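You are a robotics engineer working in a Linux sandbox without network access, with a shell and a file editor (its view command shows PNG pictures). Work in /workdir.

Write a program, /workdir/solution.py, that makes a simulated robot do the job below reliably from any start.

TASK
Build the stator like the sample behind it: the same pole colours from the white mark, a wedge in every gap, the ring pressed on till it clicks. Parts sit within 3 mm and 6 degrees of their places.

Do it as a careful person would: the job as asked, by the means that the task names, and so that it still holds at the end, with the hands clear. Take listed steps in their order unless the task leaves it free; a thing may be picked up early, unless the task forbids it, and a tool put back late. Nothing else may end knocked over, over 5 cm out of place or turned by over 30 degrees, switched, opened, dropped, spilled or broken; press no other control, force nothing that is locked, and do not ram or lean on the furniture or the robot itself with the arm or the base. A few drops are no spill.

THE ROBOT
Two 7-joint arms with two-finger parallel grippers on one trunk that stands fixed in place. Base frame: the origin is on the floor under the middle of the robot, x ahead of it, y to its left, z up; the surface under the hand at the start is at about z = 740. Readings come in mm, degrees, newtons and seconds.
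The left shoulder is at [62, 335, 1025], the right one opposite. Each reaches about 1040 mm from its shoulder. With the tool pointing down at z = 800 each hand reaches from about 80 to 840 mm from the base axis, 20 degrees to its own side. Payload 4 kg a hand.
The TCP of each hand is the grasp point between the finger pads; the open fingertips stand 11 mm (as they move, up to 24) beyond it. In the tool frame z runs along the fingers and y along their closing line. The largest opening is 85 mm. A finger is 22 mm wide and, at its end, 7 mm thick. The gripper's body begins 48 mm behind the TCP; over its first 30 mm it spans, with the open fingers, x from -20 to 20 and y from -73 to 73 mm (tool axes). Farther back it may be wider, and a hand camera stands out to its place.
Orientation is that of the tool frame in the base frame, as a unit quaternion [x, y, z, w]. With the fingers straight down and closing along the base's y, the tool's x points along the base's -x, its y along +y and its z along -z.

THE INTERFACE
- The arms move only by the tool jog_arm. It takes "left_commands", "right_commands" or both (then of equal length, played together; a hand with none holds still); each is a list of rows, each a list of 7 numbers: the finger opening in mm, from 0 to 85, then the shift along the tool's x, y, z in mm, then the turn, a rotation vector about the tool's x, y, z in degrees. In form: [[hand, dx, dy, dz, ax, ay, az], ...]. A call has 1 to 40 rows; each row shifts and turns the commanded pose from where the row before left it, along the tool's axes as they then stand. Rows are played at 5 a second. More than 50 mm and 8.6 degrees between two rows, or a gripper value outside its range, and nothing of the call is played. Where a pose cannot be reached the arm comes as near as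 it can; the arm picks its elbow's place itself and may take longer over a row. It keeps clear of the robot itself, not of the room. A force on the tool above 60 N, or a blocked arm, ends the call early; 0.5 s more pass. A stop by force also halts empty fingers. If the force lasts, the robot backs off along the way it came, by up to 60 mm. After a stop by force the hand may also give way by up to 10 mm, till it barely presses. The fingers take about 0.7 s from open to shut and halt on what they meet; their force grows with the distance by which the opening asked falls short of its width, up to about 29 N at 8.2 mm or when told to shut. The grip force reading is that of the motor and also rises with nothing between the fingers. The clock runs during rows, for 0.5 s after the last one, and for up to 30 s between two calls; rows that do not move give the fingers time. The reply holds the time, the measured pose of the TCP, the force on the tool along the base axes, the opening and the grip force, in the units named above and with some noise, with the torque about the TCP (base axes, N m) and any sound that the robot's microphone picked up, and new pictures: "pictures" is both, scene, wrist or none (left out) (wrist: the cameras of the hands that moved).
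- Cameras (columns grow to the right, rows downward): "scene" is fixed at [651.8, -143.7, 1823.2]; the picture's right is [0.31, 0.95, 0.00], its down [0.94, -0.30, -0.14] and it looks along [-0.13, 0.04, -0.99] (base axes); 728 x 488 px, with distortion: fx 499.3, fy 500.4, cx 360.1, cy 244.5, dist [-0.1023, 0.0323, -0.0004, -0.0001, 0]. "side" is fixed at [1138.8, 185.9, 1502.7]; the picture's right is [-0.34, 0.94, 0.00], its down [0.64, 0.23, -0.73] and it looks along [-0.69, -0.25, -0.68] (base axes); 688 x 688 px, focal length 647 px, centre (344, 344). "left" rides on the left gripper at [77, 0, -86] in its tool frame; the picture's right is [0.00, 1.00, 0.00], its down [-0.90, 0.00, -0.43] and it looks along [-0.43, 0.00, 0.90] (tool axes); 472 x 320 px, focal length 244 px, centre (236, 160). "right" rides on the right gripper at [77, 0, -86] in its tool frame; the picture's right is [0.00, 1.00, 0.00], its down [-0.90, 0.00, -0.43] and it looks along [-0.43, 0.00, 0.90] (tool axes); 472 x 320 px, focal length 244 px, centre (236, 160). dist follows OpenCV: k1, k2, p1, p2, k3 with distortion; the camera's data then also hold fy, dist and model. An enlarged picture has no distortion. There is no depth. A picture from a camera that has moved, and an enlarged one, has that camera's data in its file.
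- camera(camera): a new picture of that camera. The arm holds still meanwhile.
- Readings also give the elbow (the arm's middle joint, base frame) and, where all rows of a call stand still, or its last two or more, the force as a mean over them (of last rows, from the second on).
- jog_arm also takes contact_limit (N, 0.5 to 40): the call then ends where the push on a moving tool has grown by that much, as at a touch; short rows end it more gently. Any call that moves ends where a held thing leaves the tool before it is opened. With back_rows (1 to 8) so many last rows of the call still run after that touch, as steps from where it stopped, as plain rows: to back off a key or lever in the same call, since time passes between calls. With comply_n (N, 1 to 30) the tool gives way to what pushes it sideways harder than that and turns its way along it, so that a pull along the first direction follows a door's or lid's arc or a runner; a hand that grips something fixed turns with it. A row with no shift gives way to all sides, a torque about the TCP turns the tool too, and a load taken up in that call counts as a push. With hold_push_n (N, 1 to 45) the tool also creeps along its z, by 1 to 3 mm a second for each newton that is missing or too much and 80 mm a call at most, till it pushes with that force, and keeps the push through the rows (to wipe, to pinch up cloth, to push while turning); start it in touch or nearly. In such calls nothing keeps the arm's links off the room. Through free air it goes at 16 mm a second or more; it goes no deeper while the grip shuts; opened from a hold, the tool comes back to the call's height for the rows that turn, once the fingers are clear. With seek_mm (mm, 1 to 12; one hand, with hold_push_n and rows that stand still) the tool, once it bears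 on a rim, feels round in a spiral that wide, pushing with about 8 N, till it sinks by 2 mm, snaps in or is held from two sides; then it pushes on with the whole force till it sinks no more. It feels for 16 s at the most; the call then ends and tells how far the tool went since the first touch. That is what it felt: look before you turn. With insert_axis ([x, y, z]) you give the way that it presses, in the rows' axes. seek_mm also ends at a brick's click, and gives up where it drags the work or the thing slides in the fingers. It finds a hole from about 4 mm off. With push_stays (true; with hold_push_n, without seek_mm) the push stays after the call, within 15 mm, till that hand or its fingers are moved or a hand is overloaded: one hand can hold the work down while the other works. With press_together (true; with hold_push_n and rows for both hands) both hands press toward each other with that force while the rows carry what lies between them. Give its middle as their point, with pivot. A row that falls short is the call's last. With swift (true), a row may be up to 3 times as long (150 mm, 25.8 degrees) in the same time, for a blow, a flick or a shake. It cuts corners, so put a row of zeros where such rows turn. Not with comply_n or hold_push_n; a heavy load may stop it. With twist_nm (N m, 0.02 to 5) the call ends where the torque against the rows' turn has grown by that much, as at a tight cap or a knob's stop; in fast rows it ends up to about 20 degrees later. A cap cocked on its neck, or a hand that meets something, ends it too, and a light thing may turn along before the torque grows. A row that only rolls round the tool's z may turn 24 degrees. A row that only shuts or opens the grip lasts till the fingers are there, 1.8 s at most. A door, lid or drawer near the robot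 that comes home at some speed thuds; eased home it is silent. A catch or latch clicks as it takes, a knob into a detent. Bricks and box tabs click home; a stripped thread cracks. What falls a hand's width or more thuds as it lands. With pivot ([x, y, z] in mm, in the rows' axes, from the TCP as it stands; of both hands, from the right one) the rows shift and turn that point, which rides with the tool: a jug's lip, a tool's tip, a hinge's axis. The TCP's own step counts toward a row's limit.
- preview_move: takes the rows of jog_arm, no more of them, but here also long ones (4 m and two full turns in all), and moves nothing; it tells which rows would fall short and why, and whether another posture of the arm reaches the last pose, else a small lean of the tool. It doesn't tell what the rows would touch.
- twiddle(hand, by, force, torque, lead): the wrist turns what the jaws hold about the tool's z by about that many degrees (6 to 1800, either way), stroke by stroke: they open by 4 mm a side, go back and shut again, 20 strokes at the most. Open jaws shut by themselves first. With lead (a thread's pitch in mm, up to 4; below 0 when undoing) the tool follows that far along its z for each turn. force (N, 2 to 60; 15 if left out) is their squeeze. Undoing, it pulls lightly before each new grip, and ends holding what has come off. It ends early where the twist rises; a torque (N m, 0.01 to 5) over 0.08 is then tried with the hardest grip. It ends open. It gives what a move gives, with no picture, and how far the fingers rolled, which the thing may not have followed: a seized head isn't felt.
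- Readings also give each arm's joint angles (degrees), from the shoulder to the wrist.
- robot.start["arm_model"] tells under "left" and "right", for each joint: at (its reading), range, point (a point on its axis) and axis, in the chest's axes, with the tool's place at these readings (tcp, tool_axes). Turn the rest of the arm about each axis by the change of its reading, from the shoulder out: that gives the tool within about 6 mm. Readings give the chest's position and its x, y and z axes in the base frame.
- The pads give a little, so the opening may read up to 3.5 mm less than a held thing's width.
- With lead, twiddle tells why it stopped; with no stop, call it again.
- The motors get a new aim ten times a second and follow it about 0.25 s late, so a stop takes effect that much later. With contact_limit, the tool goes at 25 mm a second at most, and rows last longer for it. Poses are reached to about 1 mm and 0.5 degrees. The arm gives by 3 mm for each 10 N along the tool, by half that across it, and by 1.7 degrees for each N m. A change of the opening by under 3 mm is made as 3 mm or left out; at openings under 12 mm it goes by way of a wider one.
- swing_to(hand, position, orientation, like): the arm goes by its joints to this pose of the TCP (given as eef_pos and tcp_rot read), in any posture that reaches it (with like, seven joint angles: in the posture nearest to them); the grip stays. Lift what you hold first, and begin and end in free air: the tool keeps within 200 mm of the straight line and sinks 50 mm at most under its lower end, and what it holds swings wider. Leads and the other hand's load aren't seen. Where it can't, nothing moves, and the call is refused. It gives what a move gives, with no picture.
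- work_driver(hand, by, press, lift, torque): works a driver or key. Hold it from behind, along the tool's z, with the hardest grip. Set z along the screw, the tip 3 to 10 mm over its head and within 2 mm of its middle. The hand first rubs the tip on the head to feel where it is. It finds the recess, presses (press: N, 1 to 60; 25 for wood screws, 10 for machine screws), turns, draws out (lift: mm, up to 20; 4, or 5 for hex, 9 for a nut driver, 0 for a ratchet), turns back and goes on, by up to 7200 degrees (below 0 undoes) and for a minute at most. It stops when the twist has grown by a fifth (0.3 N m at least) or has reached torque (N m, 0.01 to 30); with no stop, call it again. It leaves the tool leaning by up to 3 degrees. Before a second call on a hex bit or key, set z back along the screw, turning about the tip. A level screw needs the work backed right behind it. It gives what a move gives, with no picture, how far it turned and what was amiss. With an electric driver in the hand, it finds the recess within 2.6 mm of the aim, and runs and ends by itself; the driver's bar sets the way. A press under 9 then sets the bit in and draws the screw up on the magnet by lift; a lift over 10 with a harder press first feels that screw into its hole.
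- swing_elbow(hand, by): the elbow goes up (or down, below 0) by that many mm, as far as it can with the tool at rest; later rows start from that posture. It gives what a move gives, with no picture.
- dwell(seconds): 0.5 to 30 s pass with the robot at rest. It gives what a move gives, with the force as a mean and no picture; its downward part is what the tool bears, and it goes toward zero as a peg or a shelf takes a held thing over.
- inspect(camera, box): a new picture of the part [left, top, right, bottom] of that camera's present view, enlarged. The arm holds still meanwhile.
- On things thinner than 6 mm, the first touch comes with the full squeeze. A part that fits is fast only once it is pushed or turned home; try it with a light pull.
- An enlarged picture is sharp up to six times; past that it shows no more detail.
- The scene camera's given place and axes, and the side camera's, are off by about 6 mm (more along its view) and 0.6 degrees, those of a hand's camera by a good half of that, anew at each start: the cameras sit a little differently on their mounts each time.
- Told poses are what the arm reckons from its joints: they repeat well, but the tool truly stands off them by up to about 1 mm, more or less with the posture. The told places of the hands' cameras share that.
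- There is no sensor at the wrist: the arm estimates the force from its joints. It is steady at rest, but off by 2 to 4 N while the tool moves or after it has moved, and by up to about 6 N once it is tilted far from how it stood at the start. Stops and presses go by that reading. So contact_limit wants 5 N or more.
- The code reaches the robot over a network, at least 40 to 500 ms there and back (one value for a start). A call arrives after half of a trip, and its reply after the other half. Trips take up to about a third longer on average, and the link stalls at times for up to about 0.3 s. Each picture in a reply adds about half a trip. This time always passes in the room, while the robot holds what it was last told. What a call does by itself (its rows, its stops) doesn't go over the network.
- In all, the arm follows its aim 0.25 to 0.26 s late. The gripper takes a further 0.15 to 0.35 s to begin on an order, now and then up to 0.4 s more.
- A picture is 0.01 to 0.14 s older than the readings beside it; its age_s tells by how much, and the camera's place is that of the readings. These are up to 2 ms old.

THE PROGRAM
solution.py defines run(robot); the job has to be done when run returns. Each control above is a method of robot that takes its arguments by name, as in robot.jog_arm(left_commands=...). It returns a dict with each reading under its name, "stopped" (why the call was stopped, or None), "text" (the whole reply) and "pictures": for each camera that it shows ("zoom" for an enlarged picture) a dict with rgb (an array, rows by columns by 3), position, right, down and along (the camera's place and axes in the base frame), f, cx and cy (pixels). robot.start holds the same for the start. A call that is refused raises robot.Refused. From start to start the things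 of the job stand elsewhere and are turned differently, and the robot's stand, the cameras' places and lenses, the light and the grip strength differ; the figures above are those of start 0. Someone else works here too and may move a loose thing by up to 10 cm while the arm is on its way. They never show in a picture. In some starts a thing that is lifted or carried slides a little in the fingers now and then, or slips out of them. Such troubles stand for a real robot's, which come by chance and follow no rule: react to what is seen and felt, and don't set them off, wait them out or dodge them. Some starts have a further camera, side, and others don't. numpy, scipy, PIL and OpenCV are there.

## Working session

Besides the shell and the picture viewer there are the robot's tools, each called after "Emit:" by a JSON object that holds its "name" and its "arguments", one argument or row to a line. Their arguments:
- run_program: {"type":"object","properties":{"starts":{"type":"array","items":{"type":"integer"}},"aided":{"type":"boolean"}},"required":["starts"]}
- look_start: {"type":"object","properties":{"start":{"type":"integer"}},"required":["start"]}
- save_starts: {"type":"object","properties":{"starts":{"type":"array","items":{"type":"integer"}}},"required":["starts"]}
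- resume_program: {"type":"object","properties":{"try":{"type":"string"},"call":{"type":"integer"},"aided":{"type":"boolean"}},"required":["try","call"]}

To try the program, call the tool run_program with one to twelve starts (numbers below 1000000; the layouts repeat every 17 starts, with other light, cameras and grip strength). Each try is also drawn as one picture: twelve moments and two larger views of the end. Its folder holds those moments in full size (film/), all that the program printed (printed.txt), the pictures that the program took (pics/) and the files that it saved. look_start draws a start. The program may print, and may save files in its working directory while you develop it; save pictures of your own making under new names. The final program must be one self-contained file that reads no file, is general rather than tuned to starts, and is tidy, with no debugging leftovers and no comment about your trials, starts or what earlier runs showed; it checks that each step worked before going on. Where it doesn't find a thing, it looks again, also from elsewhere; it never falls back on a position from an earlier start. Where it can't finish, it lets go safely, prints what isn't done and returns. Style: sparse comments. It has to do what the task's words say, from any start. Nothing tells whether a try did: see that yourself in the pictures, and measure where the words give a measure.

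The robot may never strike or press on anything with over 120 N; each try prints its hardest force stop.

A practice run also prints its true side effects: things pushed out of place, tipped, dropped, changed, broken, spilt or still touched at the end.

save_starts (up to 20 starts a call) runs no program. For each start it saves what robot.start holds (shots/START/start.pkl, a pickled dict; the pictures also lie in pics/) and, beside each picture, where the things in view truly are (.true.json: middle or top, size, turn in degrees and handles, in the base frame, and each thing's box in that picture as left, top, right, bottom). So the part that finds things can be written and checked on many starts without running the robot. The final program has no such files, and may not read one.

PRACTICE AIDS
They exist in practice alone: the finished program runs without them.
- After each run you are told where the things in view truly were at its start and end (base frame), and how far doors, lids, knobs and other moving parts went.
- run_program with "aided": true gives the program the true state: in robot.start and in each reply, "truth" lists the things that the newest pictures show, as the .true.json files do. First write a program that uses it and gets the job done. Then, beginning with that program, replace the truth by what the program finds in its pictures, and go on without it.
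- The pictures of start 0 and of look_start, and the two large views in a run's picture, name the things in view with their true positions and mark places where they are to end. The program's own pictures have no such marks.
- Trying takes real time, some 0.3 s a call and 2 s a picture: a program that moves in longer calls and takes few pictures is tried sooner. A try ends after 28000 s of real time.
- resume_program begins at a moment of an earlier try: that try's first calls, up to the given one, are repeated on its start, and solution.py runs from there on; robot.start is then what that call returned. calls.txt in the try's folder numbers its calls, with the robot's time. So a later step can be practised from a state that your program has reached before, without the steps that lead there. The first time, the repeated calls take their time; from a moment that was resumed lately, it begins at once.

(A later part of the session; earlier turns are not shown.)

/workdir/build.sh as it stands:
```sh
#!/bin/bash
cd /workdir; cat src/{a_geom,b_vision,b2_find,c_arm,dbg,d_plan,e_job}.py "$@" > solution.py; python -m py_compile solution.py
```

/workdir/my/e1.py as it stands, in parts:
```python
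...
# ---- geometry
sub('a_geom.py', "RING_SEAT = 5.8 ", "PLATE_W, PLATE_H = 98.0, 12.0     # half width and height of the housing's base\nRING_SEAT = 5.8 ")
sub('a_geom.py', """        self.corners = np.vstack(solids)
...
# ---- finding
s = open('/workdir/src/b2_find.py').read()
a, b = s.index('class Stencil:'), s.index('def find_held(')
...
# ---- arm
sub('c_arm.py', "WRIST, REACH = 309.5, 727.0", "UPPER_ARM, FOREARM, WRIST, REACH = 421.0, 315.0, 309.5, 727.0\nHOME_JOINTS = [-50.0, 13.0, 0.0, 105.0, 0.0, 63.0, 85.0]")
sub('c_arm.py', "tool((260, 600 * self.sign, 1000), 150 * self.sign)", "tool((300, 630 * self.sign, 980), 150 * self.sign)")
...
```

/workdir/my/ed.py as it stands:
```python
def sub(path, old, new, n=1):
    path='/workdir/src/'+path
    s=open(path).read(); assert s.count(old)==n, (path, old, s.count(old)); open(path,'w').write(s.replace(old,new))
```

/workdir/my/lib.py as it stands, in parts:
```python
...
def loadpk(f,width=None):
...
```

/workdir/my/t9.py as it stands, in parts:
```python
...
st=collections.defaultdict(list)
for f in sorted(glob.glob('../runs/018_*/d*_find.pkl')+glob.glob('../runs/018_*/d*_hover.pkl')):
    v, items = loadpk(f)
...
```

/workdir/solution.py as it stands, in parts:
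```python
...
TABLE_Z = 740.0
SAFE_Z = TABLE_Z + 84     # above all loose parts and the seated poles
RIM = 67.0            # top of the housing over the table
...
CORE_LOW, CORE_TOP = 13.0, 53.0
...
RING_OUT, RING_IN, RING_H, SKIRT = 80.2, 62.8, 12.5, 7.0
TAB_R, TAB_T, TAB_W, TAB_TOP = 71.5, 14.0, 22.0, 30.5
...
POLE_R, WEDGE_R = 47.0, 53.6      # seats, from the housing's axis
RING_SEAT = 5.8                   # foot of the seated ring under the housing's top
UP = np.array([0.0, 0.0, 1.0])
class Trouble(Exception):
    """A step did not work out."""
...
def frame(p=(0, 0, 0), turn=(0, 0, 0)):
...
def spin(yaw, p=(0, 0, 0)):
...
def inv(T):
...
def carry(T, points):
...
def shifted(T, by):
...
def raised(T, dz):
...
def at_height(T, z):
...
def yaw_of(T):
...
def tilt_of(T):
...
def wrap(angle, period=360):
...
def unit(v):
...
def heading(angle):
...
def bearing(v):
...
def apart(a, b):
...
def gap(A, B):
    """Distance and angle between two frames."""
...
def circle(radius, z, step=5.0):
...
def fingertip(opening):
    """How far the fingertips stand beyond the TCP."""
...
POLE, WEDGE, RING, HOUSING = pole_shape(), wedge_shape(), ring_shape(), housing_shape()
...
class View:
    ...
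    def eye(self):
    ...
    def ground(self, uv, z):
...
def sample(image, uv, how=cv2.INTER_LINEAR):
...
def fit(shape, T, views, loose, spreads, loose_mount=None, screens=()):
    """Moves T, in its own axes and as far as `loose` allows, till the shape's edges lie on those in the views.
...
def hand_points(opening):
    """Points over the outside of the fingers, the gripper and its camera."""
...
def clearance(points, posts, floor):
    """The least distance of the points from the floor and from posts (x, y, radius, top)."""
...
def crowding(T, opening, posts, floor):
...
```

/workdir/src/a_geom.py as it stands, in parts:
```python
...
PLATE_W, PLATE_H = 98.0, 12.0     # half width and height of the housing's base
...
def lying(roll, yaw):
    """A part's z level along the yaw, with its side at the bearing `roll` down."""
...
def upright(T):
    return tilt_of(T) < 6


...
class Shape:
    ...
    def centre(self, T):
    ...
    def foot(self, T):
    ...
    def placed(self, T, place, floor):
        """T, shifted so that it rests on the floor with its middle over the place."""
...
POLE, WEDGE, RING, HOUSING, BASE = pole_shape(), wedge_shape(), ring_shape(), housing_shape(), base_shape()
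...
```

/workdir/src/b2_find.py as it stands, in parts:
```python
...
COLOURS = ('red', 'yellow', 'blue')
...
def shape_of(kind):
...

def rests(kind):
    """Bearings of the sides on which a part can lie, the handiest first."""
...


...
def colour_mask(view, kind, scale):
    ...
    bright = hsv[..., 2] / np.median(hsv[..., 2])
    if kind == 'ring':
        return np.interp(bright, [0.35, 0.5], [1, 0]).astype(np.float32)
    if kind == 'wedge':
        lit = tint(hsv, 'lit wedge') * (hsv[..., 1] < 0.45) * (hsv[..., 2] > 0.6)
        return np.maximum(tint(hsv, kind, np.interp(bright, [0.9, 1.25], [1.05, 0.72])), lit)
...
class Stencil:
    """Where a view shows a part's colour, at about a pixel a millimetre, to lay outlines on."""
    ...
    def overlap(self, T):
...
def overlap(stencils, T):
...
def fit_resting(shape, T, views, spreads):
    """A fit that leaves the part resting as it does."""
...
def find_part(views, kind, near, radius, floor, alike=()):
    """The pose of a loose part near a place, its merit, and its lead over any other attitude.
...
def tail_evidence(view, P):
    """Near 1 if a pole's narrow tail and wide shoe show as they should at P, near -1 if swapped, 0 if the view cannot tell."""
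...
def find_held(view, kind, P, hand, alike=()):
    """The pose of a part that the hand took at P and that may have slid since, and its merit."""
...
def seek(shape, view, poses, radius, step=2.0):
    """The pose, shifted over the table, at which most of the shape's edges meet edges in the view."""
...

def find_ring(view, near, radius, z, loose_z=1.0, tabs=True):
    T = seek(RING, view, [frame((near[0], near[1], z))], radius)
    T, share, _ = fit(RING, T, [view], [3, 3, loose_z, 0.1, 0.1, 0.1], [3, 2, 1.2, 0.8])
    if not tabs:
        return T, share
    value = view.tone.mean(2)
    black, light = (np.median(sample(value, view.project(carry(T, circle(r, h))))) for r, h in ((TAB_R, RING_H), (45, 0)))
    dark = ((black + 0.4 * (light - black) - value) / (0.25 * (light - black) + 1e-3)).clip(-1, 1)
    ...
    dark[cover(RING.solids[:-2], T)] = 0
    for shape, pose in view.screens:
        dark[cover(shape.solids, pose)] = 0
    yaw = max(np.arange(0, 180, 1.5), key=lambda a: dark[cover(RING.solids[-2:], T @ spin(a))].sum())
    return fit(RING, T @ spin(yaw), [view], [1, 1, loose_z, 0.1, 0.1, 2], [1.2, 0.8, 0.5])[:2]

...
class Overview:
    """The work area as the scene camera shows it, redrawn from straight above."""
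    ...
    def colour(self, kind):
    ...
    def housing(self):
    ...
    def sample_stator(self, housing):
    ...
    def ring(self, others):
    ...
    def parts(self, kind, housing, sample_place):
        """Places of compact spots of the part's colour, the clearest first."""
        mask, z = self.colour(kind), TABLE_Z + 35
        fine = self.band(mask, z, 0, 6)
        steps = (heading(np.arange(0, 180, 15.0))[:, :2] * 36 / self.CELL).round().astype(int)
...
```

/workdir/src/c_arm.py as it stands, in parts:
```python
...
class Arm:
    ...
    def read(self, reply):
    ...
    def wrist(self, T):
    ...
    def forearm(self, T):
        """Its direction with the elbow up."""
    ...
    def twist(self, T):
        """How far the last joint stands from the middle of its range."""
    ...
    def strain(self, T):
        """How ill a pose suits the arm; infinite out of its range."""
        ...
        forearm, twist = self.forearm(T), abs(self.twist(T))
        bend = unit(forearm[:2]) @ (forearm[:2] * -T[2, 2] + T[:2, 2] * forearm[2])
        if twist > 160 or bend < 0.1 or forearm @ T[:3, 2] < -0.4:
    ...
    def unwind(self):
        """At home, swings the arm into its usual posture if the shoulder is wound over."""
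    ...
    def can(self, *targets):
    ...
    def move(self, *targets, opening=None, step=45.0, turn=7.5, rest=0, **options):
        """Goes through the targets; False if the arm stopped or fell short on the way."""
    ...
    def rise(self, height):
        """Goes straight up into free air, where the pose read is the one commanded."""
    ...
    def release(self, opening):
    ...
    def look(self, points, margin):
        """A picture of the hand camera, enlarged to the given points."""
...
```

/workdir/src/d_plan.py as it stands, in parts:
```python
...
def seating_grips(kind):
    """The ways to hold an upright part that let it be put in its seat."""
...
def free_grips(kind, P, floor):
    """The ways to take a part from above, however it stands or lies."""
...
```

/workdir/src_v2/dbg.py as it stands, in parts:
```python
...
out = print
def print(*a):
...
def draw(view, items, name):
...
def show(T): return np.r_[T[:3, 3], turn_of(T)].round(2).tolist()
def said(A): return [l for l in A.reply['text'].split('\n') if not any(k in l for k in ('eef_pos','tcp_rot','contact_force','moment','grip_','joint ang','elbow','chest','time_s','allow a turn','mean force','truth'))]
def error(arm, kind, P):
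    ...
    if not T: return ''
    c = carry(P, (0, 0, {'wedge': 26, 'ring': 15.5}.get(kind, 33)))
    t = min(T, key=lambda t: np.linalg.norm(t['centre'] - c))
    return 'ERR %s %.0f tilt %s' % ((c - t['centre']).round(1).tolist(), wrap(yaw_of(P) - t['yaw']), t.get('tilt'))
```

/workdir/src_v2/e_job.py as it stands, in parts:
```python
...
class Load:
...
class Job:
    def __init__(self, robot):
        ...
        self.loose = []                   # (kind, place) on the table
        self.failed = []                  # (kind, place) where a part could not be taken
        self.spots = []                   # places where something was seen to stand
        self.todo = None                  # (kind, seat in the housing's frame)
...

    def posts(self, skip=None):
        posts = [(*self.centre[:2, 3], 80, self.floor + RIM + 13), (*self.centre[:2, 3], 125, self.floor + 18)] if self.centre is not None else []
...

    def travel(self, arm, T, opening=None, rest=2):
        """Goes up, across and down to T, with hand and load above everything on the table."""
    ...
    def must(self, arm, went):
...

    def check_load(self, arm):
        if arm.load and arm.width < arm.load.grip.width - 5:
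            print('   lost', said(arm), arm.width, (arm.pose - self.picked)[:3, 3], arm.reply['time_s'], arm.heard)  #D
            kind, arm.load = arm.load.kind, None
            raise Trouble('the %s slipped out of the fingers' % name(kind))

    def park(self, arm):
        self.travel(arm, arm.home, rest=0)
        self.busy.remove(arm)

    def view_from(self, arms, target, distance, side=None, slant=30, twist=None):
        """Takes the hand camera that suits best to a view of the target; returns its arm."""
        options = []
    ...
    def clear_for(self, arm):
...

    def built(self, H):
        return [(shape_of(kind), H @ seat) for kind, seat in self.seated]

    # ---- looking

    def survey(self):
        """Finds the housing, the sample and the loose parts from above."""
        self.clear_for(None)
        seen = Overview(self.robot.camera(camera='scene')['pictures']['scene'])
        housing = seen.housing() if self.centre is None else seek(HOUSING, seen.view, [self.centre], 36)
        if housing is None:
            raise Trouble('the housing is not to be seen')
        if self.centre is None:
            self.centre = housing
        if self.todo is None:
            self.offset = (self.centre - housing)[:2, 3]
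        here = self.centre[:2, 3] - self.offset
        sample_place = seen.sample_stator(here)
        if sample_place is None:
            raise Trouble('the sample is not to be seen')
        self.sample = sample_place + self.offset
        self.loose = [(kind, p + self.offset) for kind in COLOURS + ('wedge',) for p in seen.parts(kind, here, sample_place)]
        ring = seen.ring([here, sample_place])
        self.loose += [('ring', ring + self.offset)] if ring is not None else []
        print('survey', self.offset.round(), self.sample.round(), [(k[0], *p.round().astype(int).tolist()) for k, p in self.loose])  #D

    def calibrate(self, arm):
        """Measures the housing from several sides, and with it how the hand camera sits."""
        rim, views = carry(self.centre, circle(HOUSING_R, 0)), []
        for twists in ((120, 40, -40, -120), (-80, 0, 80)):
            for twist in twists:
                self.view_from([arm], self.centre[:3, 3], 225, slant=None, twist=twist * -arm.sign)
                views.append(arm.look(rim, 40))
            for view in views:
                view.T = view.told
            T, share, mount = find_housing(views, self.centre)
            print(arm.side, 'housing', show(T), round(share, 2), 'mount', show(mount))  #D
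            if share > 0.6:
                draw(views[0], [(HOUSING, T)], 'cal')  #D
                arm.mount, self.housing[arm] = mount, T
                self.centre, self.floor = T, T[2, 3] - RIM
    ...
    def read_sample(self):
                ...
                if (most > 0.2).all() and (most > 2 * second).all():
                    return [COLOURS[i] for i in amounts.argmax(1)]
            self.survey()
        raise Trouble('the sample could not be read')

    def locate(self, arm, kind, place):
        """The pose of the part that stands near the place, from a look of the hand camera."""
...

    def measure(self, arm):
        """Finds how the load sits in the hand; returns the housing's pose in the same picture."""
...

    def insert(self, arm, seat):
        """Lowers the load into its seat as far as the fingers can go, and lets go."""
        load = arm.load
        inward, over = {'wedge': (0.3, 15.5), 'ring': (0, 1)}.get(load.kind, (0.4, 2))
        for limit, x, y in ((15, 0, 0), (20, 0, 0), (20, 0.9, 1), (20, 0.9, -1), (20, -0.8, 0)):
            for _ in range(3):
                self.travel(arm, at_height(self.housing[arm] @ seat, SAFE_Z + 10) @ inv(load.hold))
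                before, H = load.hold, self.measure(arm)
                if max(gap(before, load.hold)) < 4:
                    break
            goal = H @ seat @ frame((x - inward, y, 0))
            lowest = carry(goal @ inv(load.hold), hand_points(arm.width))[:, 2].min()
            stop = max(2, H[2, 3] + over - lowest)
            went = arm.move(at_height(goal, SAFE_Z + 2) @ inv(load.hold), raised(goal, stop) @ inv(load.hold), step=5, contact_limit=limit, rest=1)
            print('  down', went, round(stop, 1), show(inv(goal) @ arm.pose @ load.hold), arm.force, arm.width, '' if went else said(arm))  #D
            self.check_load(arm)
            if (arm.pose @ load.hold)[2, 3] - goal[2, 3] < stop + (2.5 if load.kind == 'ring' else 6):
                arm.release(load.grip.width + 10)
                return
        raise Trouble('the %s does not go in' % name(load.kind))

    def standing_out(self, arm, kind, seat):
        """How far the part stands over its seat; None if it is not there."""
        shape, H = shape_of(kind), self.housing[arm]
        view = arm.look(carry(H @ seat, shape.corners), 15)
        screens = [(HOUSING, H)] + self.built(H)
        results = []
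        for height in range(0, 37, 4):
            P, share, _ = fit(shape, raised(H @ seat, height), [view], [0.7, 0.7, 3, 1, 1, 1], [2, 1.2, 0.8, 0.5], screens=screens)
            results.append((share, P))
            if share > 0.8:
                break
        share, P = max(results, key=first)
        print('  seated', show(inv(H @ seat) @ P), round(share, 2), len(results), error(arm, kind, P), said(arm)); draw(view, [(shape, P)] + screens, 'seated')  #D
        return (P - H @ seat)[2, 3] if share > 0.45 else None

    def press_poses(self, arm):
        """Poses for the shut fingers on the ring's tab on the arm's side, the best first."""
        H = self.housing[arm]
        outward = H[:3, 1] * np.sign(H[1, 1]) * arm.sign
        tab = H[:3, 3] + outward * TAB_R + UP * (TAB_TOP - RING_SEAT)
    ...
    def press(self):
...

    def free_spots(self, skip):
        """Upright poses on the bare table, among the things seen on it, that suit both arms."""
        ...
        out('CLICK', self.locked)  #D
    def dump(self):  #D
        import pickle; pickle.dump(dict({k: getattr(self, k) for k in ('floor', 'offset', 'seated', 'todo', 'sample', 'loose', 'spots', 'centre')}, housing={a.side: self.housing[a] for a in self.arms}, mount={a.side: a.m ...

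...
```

```bash
cd /workdir/my && cat > e2.py <<'E'
from ed import sub
sub('c_arm.py', "bend = unit(forearm[:2]) @", "bend = unit(self.wrist(T)[:2]) @")
sub('e_job.py', """        self.failed = []                  # (kind, place) where a part could not be taken
""", """        self.failed = []                  # (kind, place, arm) where a part could not be taken
        self.empty = []                   # (kind, place) where there proved to be none
        self.stray = None                 # the kind of a part that may have fallen into the housing
""")
s = open('/workdir/src/e_job.py').read()
def swap(start, end, new):
    global s
    a, b = s.index(start), s.index(end)
    assert a < b, (start, end)
    s = s[:a] + new + s[b:]

swap('    def posts(self', '    def travel(self', '''    def posts(self, shrink=0):
        """The sample and the loose parts, as (x, y, radius, top)."""
        posts = []
        if self.sample is not None:
            posts += [(*self.sample, 88, self.floor + 93)]
            posts += [(*(self.sample + heading(a)[:2] * 115), 42, self.floor + 165) for a in range(-75, 76, 15)]
        for kind, place in self.loose:
            if kind == 'ring':
                posts += [(*(place + p[:2]), 12 - shrink, self.floor + TAB_TOP) for p in circle(TAB_R, 0, 15)]
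            else:
                posts += [(*place, (15 if kind == 'wedge' else 23) - shrink, self.floor + height_of(kind))]
        return posts

    def built(self, H):
        return [(shape_of(kind), H @ seat) for kind, seat in self.seated]

    def bodies(self, arm):
        H = self.housing[arm]
        return [(HOUSING, H), (BASE, H)] + self.built(H)

''')
swap('    def check_load(self', '    def view_from(self', '''    def check_load(self, arm):
        if arm.load and arm.width < arm.load.grip.width - 5:
            print('   lost', said(arm), arm.width, (arm.pose - self.picked)[:3, 3], arm.reply['time_s'], arm.heard)  #D
            self.stray, arm.load = arm.load.kind, None
            raise Trouble('the %s slipped out of the fingers' % name(self.stray))

    def park(self, arm):
        self.travel(arm, arm.home, rest=0)
        arm.unwind()
        self.busy.remove(arm)

''')
swap('    def built(self, H):\n        return [(shape_of(kind), H @ seat) for kind, seat in self.seated]\n\n    # ---- looking', '    def calibrate(self', '''    # ---- looking

    def overviews(self):
        """Views of the table from above, from the scene camera and then from the hands, each with its offset."""
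        self.clear_for(None)
        yield Overview(self.robot.camera(camera='scene')['pictures']['scene']), self.offset
        for y in (120, 380):
            for arm in self.arms:
                self.view_from([arm], (620, y * arm.sign, self.floor), 430, slant=15)
                yield Overview(self.robot.camera(camera=arm.side)['pictures'][arm.side]), np.zeros(2)

    def find_stators(self):
        for seen, offset in self.overviews():
            if self.centre is None:
                self.centre = seen.housing()
            if self.centre is not None and (place := seen.sample_stator(self.centre[:2, 3] - offset)) is not None:
                self.sample = place + offset
                return
        raise Trouble('the %s is not to be seen' % ('housing' if self.centre is None else 'sample'))

    def survey(self, thorough=False):
        """Finds the loose parts."""
        found = []
        for seen, offset in itertools.islice(self.overviews(), None if thorough else 1):
            stators = self.centre[:2, 3] - offset, self.sample - offset
            spots = [(kind, p + offset) for kind in COLOURS + ('wedge', 'ring') for p in seen.parts(kind, *stators)]
            found += [(kind, p) for kind, p in spots if all(k != kind or apart(p, q) > 30 for k, q in found)]
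        self.loose = found
        print('survey', self.offset.round(), self.sample.round(), [(k[0], *p.round().astype(int).tolist()) for k, p in self.loose])  #D

    def align_scene(self):
        """Measures how far the scene camera's places lie off those of the hands."""
        seen, _ = next(self.overviews())
        self.offset = (self.centre - seek(HOUSING, seen.view, [self.centre], 36))[:2, 3]
        self.find_stators()

''')
s = s.replace('''                    return [COLOURS[i] for i in amounts.argmax(1)]
            self.survey()''', '''                    self.sample = ring[:2, 3]
                    return [COLOURS[i] for i in amounts.argmax(1)]''')
swap('    def locate(self', '    def measure(self', '''    def locate_ring(self, arm, place):
        target = np.array([*place, self.floor + 10])
        self.view_from([arm], target, 250, slant=28)
        view = arm.look(circle(RING_OUT, 0) + target, 35)
        P, merit = find_ring(view, place, 30, self.floor)
        print('  locate ring', show(P), round(merit, 2), error(arm, 'ring', P)); draw(view, [(RING, P)], 'ring')  #D
        return P if merit > 0.6 else None

    def locate(self, arm, kind, place):
        """The pose of the part near the place, from as many looks of the hand camera as it takes to be sure."""
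        shape, inside = shape_of(kind), apart(place, self.centre[:2, 3]) < 20
        if kind == 'ring' and not inside and (P := self.locate_ring(arm, place)) is not None:
            return P
        target = np.array([*place, self.floor + (55 if inside else 28)])
        radius = (100 if kind == 'ring' else 65) if inside else 26
        alike = [T for (k, _), (_, T) in zip(self.seated, self.built(self.housing[arm])) if k == kind]
        views, side = [], None
        for n in range(4):
            self.view_from([arm], target, 170 + 1.5 * max(shape.radius, radius) - 30, side, 18 if inside else 38)
            views.append(arm.look(target + circle(radius + shape.radius - 30, 0, 45), 36))
            if apart(target, self.centre[:2, 3]) < 210:
                views[-1].screens += self.bodies(arm)
            P, merit, lead = find_part(views, kind, target, radius, self.floor + PLATE_H * inside, alike)
            print('  locate', kind, P is not None and show(P), round(merit, 2), round(lead, 2), P is not None and error(arm, kind, P)); draw(views[-1], [(shape, P)] * (P is not None), 'find')  #D
            if merit < 0.4:
                return None
            sure, side = merit > 0.7 and lead > 0.04 and (n > 0 or upright(P) and not inside), bearing(views[-1].eye - target) + 100
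            if kind == 'ring':
                P = turn_ring(views[-1], P)[0]
            if shape is POLE:
                evidence = sum(tail_evidence(view, P) for view in views)
                print('    tail', round(evidence, 2))  #D
                if evidence < 0:
                    P = fit_resting(shape, P @ spin(180), views, [1, 0.6, 0.4])[0]
                if upright(P) and abs(evidence) < 0.45:
                    sure, side = False, side + wrap(yaw_of(P) - side, 180)
            if sure:
                return P
            target, radius = shape.centre(P), 26
        return P if merit > 0.62 else None

    # ---- handling

    def plan(self, arm, kind, P, ways, goals, seating=False):
        """The best of the grips that takes the part from P to one of the goals, and that goal; None if there is none."""
        tried = sum(k == kind and apart(p, shape_of(kind).centre(P)) < 45 for k, p, _ in self.failed)
        posts, bodies, options = self.posts(5 * (tried - 1)), self.bodies(arm), []
        for grip in ways:
            T = P @ grip.T
            cost = grip.cost + (arm.strain(T) + arm.strain(raised(T, 95))) / 2
            if cost < np.inf and (cost := cost + crowding(T, grip.opening, posts, bodies, self.floor)) < np.inf:
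                for goal in goals:
                    if (strain := arm.strain(goal @ grip.T)) < np.inf:
                        options.append((cost + (strain + arm.strain(raised(goal @ grip.T, 85))) / 2, grip, goal))
        options = [(cost + crowding(goal @ grip.T, grip.opening, posts, bodies * (not seating), self.floor), grip, goal)
                   for cost, grip, goal in sorted(options, key=first)[:600]]
        refused = []
        for cost, grip, goal in sorted(options, key=first):
            if cost == np.inf or len(refused) == 10:
                break
            if refused.count(grip) < 2:
                self.clear_for(arm)
                if arm.can(raised(P @ grip.T, 95), P @ grip.T, raised(P @ grip.T, 95), raised(goal @ grip.T, 85), goal @ grip.T):
                    print('  plan', arm.side, round(cost, 1), 'w', round(grip.width, 1), 'tilt', round(tilt_of(P @ grip.T)), round(tilt_of(goal @ grip.T)), 'twist', round(arm.twist(P @ grip.T)), round(arm.twist(goal @ grip.T)), 'goal', goal[:3, 3].round(), round(tilt_of(goal)))  #D
                    return grip, goal
                refused.append(grip)
        print('  no plan', arm.side, len(ways), len(options), len(refused))  #D
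        return None

    def pick(self, arm, kind, P, grip):
        shape, across = shape_of(kind), (P @ grip.T)[:3, 1]
        back = unit(UP - across * across[2])
        self.travel(arm, shifted(P @ grip.T, 42 * back), opening=grip.opening)
        view = arm.look(carry(P, shape.corners), 15)
        if apart(P[:2, 3], self.centre[:2, 3]) < 210:
            view.screens += self.bodies(arm)
        P, share = fit_resting(shape, P, [view], [2, 1.2, 0.8, 0.5, 0.4])
        cover = 1.0 if kind == 'ring' else Stencil(view, kind, shape.centre(P)).overlap(P)
        print('  hover', show(P), round(share, 2), round(cover, 2), error(arm, kind, P)); draw(view, [(shape, P)], 'hover')  #D
        if share < 0.4 or cover < 0.5 or share + cover < 1.15:
            raise Trouble('the %s is no longer where it was seen' % name(kind))
        T = P @ grip.T
        went = arm.move(shifted(T, 28 * back), T, step=8, contact_limit=8, rest=1)
        self.must(arm, went or gap(arm.pose, T)[0] < 4)
        width = arm.grip(0, 4)
        print('  grip', went, width, arm.force, show(inv(T) @ arm.pose), arm.reply['time_s'])  #D
        if abs(width - grip.width) > 3.5:
            arm.release(grip.opening)
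            raise Trouble('the grip on the %s is not right' % name(kind))
        arm.load = Load(kind, grip, inv(arm.pose) @ P, P)
        self.picked = arm.pose  #D

''')
swap('    def insert(self', '    def press_poses(self', '''    def insert(self, arm, seat):
        """Lowers the load into its seat as far as the fingers can go, and lets go."""
        load = arm.load
        inward, over, engaged = {'wedge': (0.3, 15.5, 46), 'ring': (0, 1, 4.5)}.get(load.kind, (0.4, 2, 28))
        for limit, x, y in ((15, 0, 0), (20, 0, 0), (20, 0.9, 1), (20, 0.9, -1), (20, -0.8, 0)):
            for _ in range(3):
                self.travel(arm, at_height(self.housing[arm] @ seat, SAFE_Z + 10) @ inv(load.hold))
                before, H = load.hold, self.measure(arm)
                if max(gap(before, load.hold)) < 4:
                    break
            goal = H @ seat @ frame((x - inward, y, 0))
            lowest = carry(goal @ inv(load.hold), hand_points(arm.width))[:, 2].min()
            stop = max(2, H[2, 3] + over - lowest)
            went = arm.move(at_height(goal, SAFE_Z + 2) @ inv(load.hold), raised(goal, stop) @ inv(load.hold), step=5, contact_limit=limit, rest=1)
            print('  down', went, round(stop, 1), show(inv(goal) @ arm.pose @ load.hold), arm.force, arm.width)  #D
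            self.check_load(arm)
            if (arm.pose @ load.hold)[2, 3] - goal[2, 3] < max(engaged, stop + 2.5):
                arm.release(load.grip.width + 10)
                return
            self.must(arm, arm.move(raised(arm.aim, 15), step=5))
        raise Trouble('the %s does not go in' % name(load.kind))

    def standing_out(self, arm, kind, seat):
        """How far the part stands over its seat; None if it is not seen there."""
        shape, H = shape_of(kind), self.housing[arm]
        view = arm.look(carry(H @ seat, shape.corners), 15)
        screens = [(HOUSING, H)] + self.built(H)
        results = []
        for height in range(0, 45, 4):
            P, share, _ = fit(shape, raised(H @ seat, height), [view], [0.7, 0.7, 3, 1, 1, 1], [2, 1.2, 0.8, 0.5], screens=screens)
            results.append((share, P))
            if share > 0.8:
                break
        share, P = max(results, key=first)
        print('  seated', show(inv(H @ seat) @ P), round(share, 2), len(results), error(arm, kind, P), said(arm)); draw(view, [(shape, P)] + screens, 'seated')  #D
        return (P - H @ seat)[2, 3] if share > 0.5 and apart(P[:2, 3], (H @ seat)[:2, 3]) < 2.5 else None

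    def settle(self, arm, kind, seat):
        """Checks that the part is home, and pushes it down with the shut fingers if it hangs."""
        top, T = carry(self.housing[arm] @ seat, UP * height_of(kind)), arm.aim
        T = shifted(T, top - carry(T, UP * fingertip(0)) + UP * 11 * np.sin(np.radians(tilt_of(T))))
        for push in (10, 20, 30, None):
            height = self.standing_out(arm, kind, seat)
            if height is None:
                self.view_from([arm], top, 190, slant=20)
                height = self.standing_out(arm, kind, seat)
            if height is not None and height < (4 if kind == 'ring' else 2.3):
                return
            if height is None or push is None or kind == 'ring':
                break
            self.travel(arm, raised(T, max(height + 15, 35)), opening=0)
            arm.move(raised(T, 0.5), step=4, contact_limit=push)
            print('  pushed', push, (arm.pose - T)[:3, 3], arm.force)  #D
            arm.rise(30)
            arm.grip(40)
        self.stray = kind
        raise Trouble('the %s is not in its seat' % name(kind))

''')
swap('    def free_spots(self', '    def dump(self', '''    def free_spots(self, kind):
        """Places on the bare table, among the things seen on it, that suit both arms."""
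        hull = cv2.convexHull(np.float32(self.spots))
        posts, found = self.posts() + [(*self.centre[:2, 3], 120, self.floor + RIM)], []
        for x in np.arange(-200, 200, 15.0) + self.centre[0, 3]:
            for y in np.arange(-400, 400, 15.0) + self.centre[1, 3]:
                room = clearance(np.array([[x, y, self.floor + 5]]), posts, -np.inf) - shape_of(kind).radius
                if room > 5 and cv2.pointPolygonTest(hull, (x, y), True) > -5:
                    far = max(apart((x, y), a.shoulder) for a in self.arms)
                    found.append((max(far, 620) - 3 * min(room, 40), (x, y)))
        spots = []
        for _, place in sorted(found, key=first):
            if len(spots) < 5 and all(apart(place, other) > 55 for other in spots):
                spots.append(place)
        return spots

    def set_down(self, arm):
        load, goal = arm.load, arm.load.stand
        self.travel(arm, raised(goal, SAFE_Z + 10 - TABLE_Z) @ inv(load.hold))
        P = arm.pose @ load.hold
        view = arm.look(carry(P, load.shape.corners), 28)
        P, merit = find_held(view, load.kind, P, arm.pose)
        print('  in hand', show(inv(arm.pose @ load.hold) @ P), round(merit, 2), arm.width, error(arm, load.kind, P)); draw(view, [(load.shape, P)], 'inhand')  #D
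        if merit > 0.6:
            load.hold = inv(arm.pose) @ P
        T = goal @ inv(load.hold)
        self.must(arm, arm.move(raised(T, 22), step=20))
        for limit in (6, 12):
            arm.move(raised(T, -4), step=3, contact_limit=limit, rest=1)
            if arm.pose[2, 3] < T[2, 3] + 4:
                break
        print('  set down', show(inv(goal) @ arm.pose @ load.hold), arm.force, round(merit, 2))  #D
        arm.release(load.grip.opening)
        self.loose.insert(0, (load.kind, load.shape.centre(goal)[:2]))

    def rearrange(self, arm, kind, P):
        """Stands the part on a free spot; failing that, lays it there so that it can be stood up next."""
        shape, spots = shape_of(kind), self.free_spots(kind)
        standing = [spin(yaw) @ turn for yaw in range(0, 360, 30) for turn in (np.eye(4), shape.turnover)[:1 + (kind != 'ring')]]
        ways = free_grips(kind, P, self.floor)
        for stand in (True, False)[:1 + (kind != 'ring')]:
            for hand in sorted(self.arms, key=lambda a: a is not arm):
                goals = [shape.placed(T, spot, self.floor) for spot in spots for T in (standing if stand else [
                    lying(roll * s, bearing(spot - hand.shoulder[:2]) + yaw) for roll in rests(kind)[:2] for s in (1, -1) for yaw in (-105, -75, 75, 105)])]
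                if way := self.plan(hand, kind, P, ways, goals):
                    self.pick(hand, kind, P, way[0])
                    hand.load.stand = way[1]
                    self.set_down(hand)
                    self.failed.append((kind, self.loose[0][1], hand if upright(P) else None))
                    return
        raise Trouble('the %s cannot be gripped' % name(kind))

    def choose(self, kind, seat):
        """The arm and the loose part that suit the seat best."""
        def count(records, place):
            return [record for record in records if record[0] == kind and apart(record[1], place) < 20]

        options, missing = [], sum(k == kind for k, _ in self.todo)
        places = sorted((p for k, p in self.loose if k == kind), key=lambda p: len(count(self.empty, p)))
        places = [self.centre[:2, 3]] + places * (self.stray != kind)
        for rank, place in enumerate(places):
            for arm in self.arms:
                doubt = 30 * (not 0 < rank <= missing) + 40 * len(count(self.empty, place))
                doubt += sum(32 if hand is arm else 12 for _, _, hand in count(self.failed, place) if hand)
                at_seat = min(arm.strain(raised(self.housing[arm] @ seat, 60) @ g.T) for g in seating_grips(kind))
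                far = apart(place, arm.shoulder)
                options.append((min(at_seat, 30) + (max(0, far - 640) / 30) ** 2 + far / 1000 + doubt, (arm, place)))
        return min(options, key=first)[1]

    def fill(self, kind):
        """Brings a part to one of the open seats of its kind, or to where it is easier to take."""
        shape, seats = shape_of(kind), [seat for k, seat in self.todo if k == kind]
        arm, place = self.choose(kind, seats[0])
        print(kind, 'to', round(yaw_of(seats[0])), 'by', arm.side, 'from', place.round(), 't', arm.reply['time_s'])  #D
        self.failed.append((kind, place, arm))
        self.stray, H = None, self.housing[arm]
        P = self.locate(arm, kind, place)
        if P is None:
            self.empty.append(self.failed.pop())
            raise Trouble('no %s is to be seen at %d, %d' % (name(kind), *place))
        if shape.foot(P) < self.floor + 4:
            self.spots.append(shape.centre(P)[:2])
        self.loose = [(k, p) for k, p in self.loose if k != kind or apart(p, shape.centre(P)) > (25 if upright(P) else 45)]
        for seat in seats * upright(P):
            goals = [H @ seat @ spin(a) for a in (0, 180)[:1 + (kind == 'ring')]]
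            if not any(apart(P[:2, 3], goal[:2, 3]) < 2.5 and gap(P, goal)[1] < 5 for goal in goals):
                way = self.plan(arm, kind, P, seating_grips(kind), goals, seating=True)
                if way is None:
                    continue
                self.pick(arm, kind, P, way[0])
                self.insert(arm, inv(H) @ way[1])
            self.settle(arm, kind, seat)
            self.seated.append((kind, seat))
            self.todo = [item for item in self.todo if item[1] is not seat]
            break
        else:
            self.rearrange(arm, kind, P)
        self.failed = [record for record in self.failed if record[1] is not place]

    def recover(self):
        """Stands down what a hand holds and takes both hands out of the way."""
        for _ in range(3):
            try:
                for arm in self.arms:
                    if arm.load:
                        self.set_down(arm)
                return self.clear_for(None)
            except Trouble as trouble:
                print(trouble)
        raise Trouble('the hands cannot be cleared')

    def build(self):
        self.find_stators()
        for arm in self.arms:
            self.calibrate(arm)
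        self.align_scene()
        self.survey()
        self.spots = [p for kind, p in self.loose if kind in COLOURS] + list(carry(self.centre, circle(120, 0, 45))[:, :2])
        self.find_housing_mark()
        colours = self.read_sample()
        print(colours)  #D
        self.todo = [(c, spin(60 * k) @ frame((POLE_R, 0, -CORE_TOP))) for k, c in enumerate(colours)]
        self.todo.sort(key=lambda item: -apart((self.housing[self.arms[0]] @ item[1])[:2, 3], self.arms[0].shoulder))
        self.todo += [('wedge', spin(60 * k + 30) @ frame((WEDGE_R, 0, -CORE_TOP))) for k in range(6)]
        self.todo += [('ring', spin(90, (0, 0, -RING_SEAT)))]
        self.assemble()

    def assemble(self):
        setbacks = 0
        while self.todo:
            self.dump()  #D
            kind, left = self.stray or self.todo[0][0], len(self.todo)
            for arm in self.arms:
                arm.heard = []
            try:
                self.fill(kind)
            except Trouble as trouble:
                print('TROUBLE', trouble, [(a.width, a.heard) for a in self.arms]); out(trouble, round(max(a.reply['time_s'] for a in self.arms)))  #D
                self.recover()
                self.survey(thorough=setbacks % 4 == 3)
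                if setbacks % 3 == 2:
                    self.todo.sort(key=lambda item: (item[0] == 'ring', item[0] == 'wedge', item[0] == kind))
            setbacks = 0 if len(self.todo) < left else setbacks + 1
            if setbacks > 14:
                raise Trouble('the %s could not be fitted' % name(kind))
        print('heard', [a.heard for a in self.arms])  #D
        for _ in range(3):
            self.locked = self.locked or self.press()
        out('CLICK', self.locked)  #D
''')
s = s.replace("for k in ('floor', 'offset', 'seated', 'todo', 'sample', 'loose', 'spots', 'centre')}", "for k in ('floor', 'offset', 'seated', 'todo', 'sample', 'loose', 'spots', 'centre')}")
open('/workdir/src/e_job.py', 'w').write(s)
sub('b2_find.py', '''def rests(kind):''', '''def height_of(kind):
    return shape_of(kind).corners[:, 2].max()


def rests(kind):''')
sub('b2_find.py', '''    if not tabs:
        return T, share
    value = view.tone.mean(2)
''', '''    return turn_ring(view, T) if tabs else (T, share)


def turn_ring(view, T):
    """Turns the ring's pose till its tabs are where the view shows them."""
    value = view.tone.mean(2)
''')
sub('b2_find.py', "[1, 1, loose_z, 0.1, 0.1, 2]", "[1, 1, 1, 0.1, 0.1, 2]")
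sub('b2_find.py', "[3, 3, loose_z, 0.1, 0.1, 0.1]", "[3, 3, 1, 0.1, 0.1, 0.1]")
sub('b2_find.py', "z, loose_z=1.0, tabs=True", "z, tabs=True")
sub('b2_find.py', '''    for shape, pose in view.screens:
        dark[''', '''    for shape, pose in view.screens[:1]:
        dark[''')
sub('b2_find.py', '''        mask, z = self.colour(kind), TABLE_Z + 35
''', '''        if kind == 'ring':
            return [place for place in [self.ring([housing, sample_place])] if place is not None]
        mask, z = self.colour(kind), TABLE_Z + 35
''')
sub('dbg.py', """    c = carry(P, (0, 0, {'wedge': 26, 'ring': 15.5}.get(kind, 33)))
""", """    c = carry(P, (0, 0, {'wedge': 26, 'ring': 15.5}.get(kind, 33)))
    if tilt_of(P) > 20: c = (carry(P, shape_of(kind).corners).max(0) + carry(P, shape_of(kind).corners).min(0)) / 2
""")
E
python e2.py && cd .. && ./build.sh && cd my && cat > t12.py <<'E'
from lib import *
import solution
solution.print=lambda *a:None
rows=[];t0=time.time()
fs=sorted(glob.glob('../runs/018_*/d*_find.pkl'))
for f in fs[int(sys.argv[1])::2]:
    v, items = loadpk(f, 85)
    mid=v.ground(np.array(v.rgb.shape[1::-1])/2, 772)
    tr=[t for t in v.truth['truth'] if ('pole' in t['name'] or 'wedge' in t['name'])]
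    if not tr: continue
    t=min(tr,key=lambda t: apart(t['centre'],mid))
    if apart(t['centre'],mid)>30: continue
    kind=t['name'].replace('coil ','').replace(' pole','')
    P,m,lead=find_part([v],kind,np.array([*mid[:2],768]),26,740.5)
    if P is None: print(f[12:],kind,'NONE',t['centre']); continue
    ev=tail_evidence(v,P) if kind!='wedge' else 1
    if ev<0: P=P@spin(180)
    e=wrap(yaw_of(P)-t['yaw']); d=apart(carry(P,(0,0,30)),t['centre'])
    sure=m>0.7 and lead>0.04 and upright(P) and abs(ev)>=0.45
    bad=abs(e)>6 or d>4 or not upright(P) or t.get('tilt')
    rows.append((sure,bad,m,lead))
    if bad or m<0.7: print(f[12:],kind,'sure' if sure else '-','m %.2f lead %.2f ev %.2f e %.0f d %.1f tilt %.0f'%(m,lead,ev,e,d,tilt_of(P)),'true z',t['centre'][2],t.get('tilt'))
r=np.array(rows,float); print(len(r),'sure',r[:,0].mean(),'sure&bad',(r[:,0]*r[:,1]>0).sum(),'t',(time.time()-t0)/len(r))
E
export OMP_NUM_THREADS=1; python t12.py 0 > o0.txt 2>&1 & python t12.py 1 > o1.txt 2>&1; wait; cat o0.txt o1.txt
```

```text
start11/d011_find.pkl red - m 0.69 lead 0.10 ev -0.70 e -180 d 2.8 tilt 90 true z 760.0 90
start12/d017_find.pkl yellow - m 0.81 lead 0.10 ev 0.00 e -178 d 3.3 tilt 0 true z 773.0 0
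start15/d032_find.pkl red - m 0.83 lead 0.15 ev 1.00 e -0 d 2.9 tilt 90 true z 758.0 90
start15/d034_find.pkl red - m 0.84 lead 0.18 ev 0.00 e 180 d 3.4 tilt 90 true z 758.0 90
start15/d036_find.pkl red - m 0.87 lead 0.19 ev 0.00 e -0 d 3.4 tilt 90 true z 758.0 90
start6/d013_find.pkl red - m 0.88 lead 0.12 ev 0.00 e 179 d 3.1 tilt 0 true z 773.0 0
start6/d023_find.pkl yellow - m 0.90 lead 0.23 ev 0.74 e -0 d 4.1 tilt 90 true z 758.0 90
start6/d030_find.pkl yellow - m 0.89 lead 0.23 ev 0.73 e -0 d 3.9 tilt 90 true z 758.0 90
start6/d032_find.pkl yellow - m 0.86 lead 0.13 ev 0.00 e -0 d 2.1 tilt 90 true z 758.0 90
71 sure 0.647887323943662 sure&bad 0 t 2.1182602560016472
start15/d013_find.pkl red - m 0.87 lead 0.14 ev 0.00 e 179 d 3.3 tilt 0 true z 773.0 0
start15/d033_find.pkl red - m 0.85 lead 0.15 ev 0.00 e -0 d 3.6 tilt 90 true z 758.0 90
start15/d035_find.pkl red - m 0.82 lead 0.16 ev 1.00 e -0 d 1.7 tilt 90 true z 758.0 90
start15/d037_find.pkl red - m 0.80 lead 0.09 ev 0.00 e 180 d 3.0 tilt 90 true z 758.0 90
start6/d022_find.pkl yellow - m 0.85 lead 0.13 ev 0.00 e -1 d 2.7 tilt 90 true z 758.0 90
start6/d029_find.pkl yellow - m 0.85 lead 0.14 ev 0.00 e -0 d 4.1 tilt 90 true z 758.0 90
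start6/d031_find.pkl yellow - m 0.81 lead 0.13 ev 1.00 e -0 d 1.5 tilt 90 true z 758.0 90
start6/d033_find.pkl yellow - m 0.91 lead 0.22 ev 0.81 e -0 d 3.9 tilt 90 true z 758.0 90
start6/d035_find.pkl yellow - m 0.82 lead 0.08 ev 0.00 e 179 d 3.2 tilt 90 true z 758.0 90
72 sure 0.6666666666666666 sure&bad 0 t 2.1546173526181116
```

```bash
cd /workdir/my && python - <<'E'
from ed import sub
sub('e_job.py', "self.posts(5 * (tried - 1))", "self.posts(5 * max(tried - 1, 0))")
E
cd .. && ./build.sh && cd my && cat > t13.py <<'E'
from lib import *
import solution
class R:
    class Refused(Exception): pass
    start=pickle.load(open('../shots/6/start.pkl','rb'))
def job_at(folder,n):
    st=pickle.load(open(f'../runs/{folder}/state{n}.pkl','rb'))
    job=Job(R); mount,housing=st.pop('mount'),st.pop('housing')
    for a in job.arms: a.mount=mount[a.side]; job.housing[a]=housing[a.side]; a.can=lambda *t:True
    job.__dict__.update(st); job.busy=[]
    job.pick=lambda *a:(_ for _ in ()).throw(StopIteration)
    return job
if __name__=='__main__':
    job=job_at('018_start6',3)
    print(job.centre[:3,3].round(), [(k,p.round()) for k,p in job.loose])
    rng=np.random.default_rng(0)
    for kind,place in (('red',(560,260)),('wedge',(560,-330))):
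        for roll in rests(kind):
            for yaw in (10,70,130):
                P=shape_of(kind).placed(lying(roll,yaw),place,job.floor)
                keep=job.loose; job.loose=[(k,p) for k,p in keep if apart(p,place)>60]
                t=time.time(); print(kind,roll,yaw,end=' ')
                try: job.rearrange(job.arms[kind=='wedge'],kind,P)
                except StopIteration: pass
                except Trouble as e: print(e)
                job.loose=keep
    print(time.time()-t)
E
OMP_NUM_THREADS=1 python t13.py
```

```text
[556. -70. 807.] [('red', array([585., 204.])), ('yellow', array([602.,  64.])), ('yellow', array([410.,  32.])), ('yellow', array([395.,  69.])), ('wedge', array([ 430., -388.])), ('wedge', array([ 518., -316.])), ('wedge', array([ 422., -138.])), ('wedge', array([ 482., -251.])), ('wedge', array([ 408., -281.])), ('wedge', array([ 420., -234.])), ('wedge', array([405., 536.])), ('ring', array([ 655., -318.]))]
red 90 10   no plan left 82 0 0
  plan right 13.2 w 39.6 tilt 44 46 twist 61 112 goal [474. 129. 806.] 0
red 90 70   plan left 10.9 w 39.6 tilt 44 46 twist -128 35 goal [400. 177. 740.] 0
red 90 130   no plan left 82 0 0
  no plan right 82 0 0
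  plan left 0.5 w 39.6 tilt 0 0 twist -27 -60 goal [402. 202. 758.] 90
red 180 10   no plan left 88 0 0
  plan right 10.6 w 36.1 tilt 44 46 twist 62 112 goal [477. 129. 806.] 0
red 180 70   plan left 10.4 w 36.1 tilt 44 46 twist -128 35 goal [402. 176. 740.] 0
red 180 130   no plan left 88 0 0
  no plan right 88 0 0
  plan left 0.0 w 36.1 tilt 0 0 twist -26 -60 goal [400. 202. 760.] 90
red 0 10   no plan left 88 0 0
  plan right 10.6 w 36.1 tilt 44 46 twist 62 112 goal [475. 132. 806.] 0
red 0 70   plan left 10.4 w 36.1 tilt 44 46 twist -128 35 goal [399. 174. 740.] 0
red 0 130   no plan left 88 0 0
  no plan right 88 0 0
  no plan left 88 0 0
  no plan right 88 0 0
the red pole cannot be gripped
red 36 10   no plan left 83 0 0
  no plan right 83 0 0
  plan left 11.2 w 65.5 tilt 11 43 twist 139 22 goal [405. 208. 758.] 90
red 36 70   plan left 20.1 w 36.1 tilt 54 46 twist -5 -132 goal [475. 129. 740.] 0
red 36 130   no plan left 83 0 0
  plan right 22.7 w 36.1 tilt 54 46 twist 16 112 goal [475. 132. 740.] 0
wedge 119.8 10   no plan right 60 0 0
  no plan left 60 0 0
  plan right 3.9 w 25.2 tilt 11 11 twist 4 -105 goal [377. 186. 748.] 90
wedge 119.8 70   plan right 29.5 w 25.2 tilt 55 35 twist 140 44 goal [401. 173. 792.] 0
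wedge 119.8 130   no plan right 60 0 0
  no plan left 60 0 0
  no plan right 60 0 0
  no plan left 60 0 0
the wedge cannot be gripped
wedge 30.6 10   no plan right 117 0 0
  no plan left 117 0 0
  plan right 1.0 w 23.2 tilt 11 11 twist -1 -104 goal [377. 185. 753.] 90
wedge 30.6 70   plan right 27.8 w 23.2 tilt 55 35 twist 141 45 goal [398. 175. 792.] 0
wedge 30.6 130   no plan right 117 0 0
  no plan left 117 0 0
  no plan right 117 0 0
  no plan left 117 0 0
the wedge cannot be gripped
wedge 0 10   no plan right 40 0 0
  no plan left 40 0 0
  plan right 15.0 w 52.0 tilt 11 20 twist -78 -45 goal [475. 154. 753.] 90
wedge 0 70   no plan right 40 0 0
  no plan left 40 0 0
  no plan right 40 0 0
  plan left 19.0 w 52.0 tilt 44 13 twist 103 44 goal [533. 104. 753.] 90
wedge 0 130   no plan right 40 0 0
  no plan left 40 0 0
  no plan right 40 0 0
  no plan left 40 0 0
the wedge cannot be gripped
0.2017836570739746
```

```bash
cd /workdir/my && cat > e3.py <<'E'
from ed import sub
s = open('/workdir/src/e_job.py').read()
a, b = s.index('    def rearrange(self'), s.index('    def choose(self')
s = s[:a] + '''    def handy_rests(self, kind, spots):
        """Lying poses on the spots from which the part is easily stood up."""
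        shape, posts, bodies, found = shape_of(kind), self.posts(), self.bodies(self.arms[0]), []
        for roll in {s * r % 360 for r in rests(kind) for s in (1, -1)}:
            P = shape.placed(lying(roll, 0), (0, 0), self.floor)
            ways = [g for g in free_grips(kind, P, self.floor) if g.cost < 3 and max(tilt_of(g.T), tilt_of(P @ g.T)) < 48]
            goals = [spin(yaw, (*spot, 0)) @ P for spot in spots for yaw in range(0, 360, 30)]
            costs = [min([strain + crowding(goal @ g.T, g.opening, posts, bodies, self.floor) for g in ways for arm in self.arms
                          if (strain := arm.strain(goal @ g.T) + arm.strain(raised(goal @ g.T, 95))) < 20] + [np.inf]) for goal in goals]
            found += [goal for cost, goal in sorted(zip(costs, goals), key=first)[:24] if cost < min(costs) + 4]
        return found

    def rearrange(self, arm, kind, P):
        """Stands the part on a free spot; failing that, lays it there so that it can be stood up next."""
        shape, spots, ways = shape_of(kind), self.free_spots(kind), free_grips(kind, P, self.floor)
        ends = [np.eye(4)] + [shape.turnover] * (kind != 'ring')
        goals = [shape.placed(spin(yaw) @ end, spot, self.floor) for spot in spots for yaw in range(0, 360, 30) for end in ends]
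        for last in (kind == 'ring', True):
            for hand in sorted(self.arms, key=lambda a: a is not arm):
                if way := self.plan(hand, kind, P, ways, goals):
                    self.pick(hand, kind, P, way[0])
                    hand.load.stand = way[1]
                    self.set_down(hand)
                    self.failed += [(kind, self.loose[0][1], hand)] * int(upright(P))
                    return
            if last:
                raise Trouble('the %s cannot be gripped' % name(kind))
            goals = self.handy_rests(kind, spots)

''' + s[b:]
open('/workdir/src/e_job.py', 'w').write(s)
sub('e_job.py', "self.failed, place) if hand)", "self.failed, place))")
sub('e_job.py', "if shape.foot(P) < self.floor + 4:", "if upright(P) and shape.foot(P) < self.floor + 4:")
sub('e_job.py', "(x, y), True) > -5", "(x, y), True) >= 0")
sub('a_geom.py', "return tilt_of(T) < 6", "return bool(tilt_of(T) < 6)")
sub('e_job.py', "* int(upright(P))", "* upright(P)")
sub('e_job.py', "apart(place, self.centre[:2, 3]) < 20", "bool(apart(place, self.centre[:2, 3]) < 20)")
E
python e3.py && cd .. && ./build.sh && cd my && sed -i "s/apart(p,place)>60\]/apart(p,place)>(130 if k=='ring' else 60)]/; s/print(time.time()-t)/pass/; s/job.loose=keep$/job.loose=keep; print('      %.1fs'%(time.time()-t)) if time.time()-t>2 else 0/" t13.py && OMP_NUM_THREADS=1 python t13.py | grep -v "^  no plan" | sed -E 's/  no plan.*//' | paste -sd' ' | sed -E 's/ (red|wedge) /\n\1 /g' | cut -c1-130
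```

```text
[556. -70. 807.] [('red', array([585., 204.])), ('yellow', array([602.,  64.])), ('yellow', array([410.,  32.])), ('yellow', array
red 90 10    plan right 13.2 w 39.6 tilt 44 46 twist 61 112 goal [474. 129. 806.] 0
red 90 70   plan left 10.9 w 39.6 tilt 44 46 twist -128 35 goal [400. 177. 740.] 0
red 90 130    plan left 0.5 w 39.6 tilt 0 0 twist -27 70 goal [428. 193. 758.] 90       2.2s
red 180 10    plan right 10.6 w 36.1 tilt 44 46 twist 62 112 goal [477. 129. 806.] 0
red 180 70   plan left 10.4 w 36.1 tilt 44 46 twist -128 35 goal [402. 176. 740.] 0
red 180 130    plan left 0.0 w 36.1 tilt 0 0 twist -26 70 goal [429. 192. 760.] 90
red 0 10    plan right 10.6 w 36.1 tilt 44 46 twist 62 112 goal [475. 132. 806.] 0
red 0 70   plan left 10.4 w 36.1 tilt 44 46 twist -128 35 goal [399. 174. 740.] 0
red 0 130    plan left 0.0 w 36.1 tilt 0 0 twist -26 70 goal [429. 192. 760.] 90       2.6s
red 36 10    plan left 2.7 w 65.5 tilt 22 14 twist 80 -115 goal [429. 159. 760.] 90       3.7s
red 36 70   plan left 20.1 w 36.1 tilt 54 46 twist -5 -132 goal [475. 129. 740.] 0
red 36 130    plan right 22.7 w 36.1 tilt 54 46 twist 16 112 goal [475. 132. 740.] 0
wedge 119.8 10    plan right 1.0 w 52.0 tilt 0 0 twist 85 -37 goal [449. 199. 748.] 90
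wedge 119.8 70   plan right 12.5 w 25.2 tilt 44 46 twist 131 37 goal [401. 173. 792.] 0
wedge 119.8 130   plan right 12.9 w 25.2 tilt 44 46 twist 134 37 goal [401. 173. 792.] 0
wedge 30.6 10    plan right 0.0 w 23.2 tilt 1 1 twist -7 -101 goal [379. 189. 753.] 90       2.2s
wedge 30.6 70   plan right 10.1 w 23.2 tilt 44 46 twist 20 114 goal [476. 113. 740.] 0
wedge 30.6 130   plan right 10.1 w 23.2 tilt 44 46 twist -45 114 goal [478. 114. 792.] 0
wedge 0 10    plan right 2.3 w 52.0 tilt 11 20 twist 102 -102 goal [424. 187. 753.] 90
wedge 0 70    plan right 2.3 w 52.0 tilt 11 20 twist -31 78 goal [424. 187. 753.] 90
wedge 0 130    plan right 2.3 w 52.0 tilt 11 20 twist 15 78 goal [424. 187. 753.] 90
```

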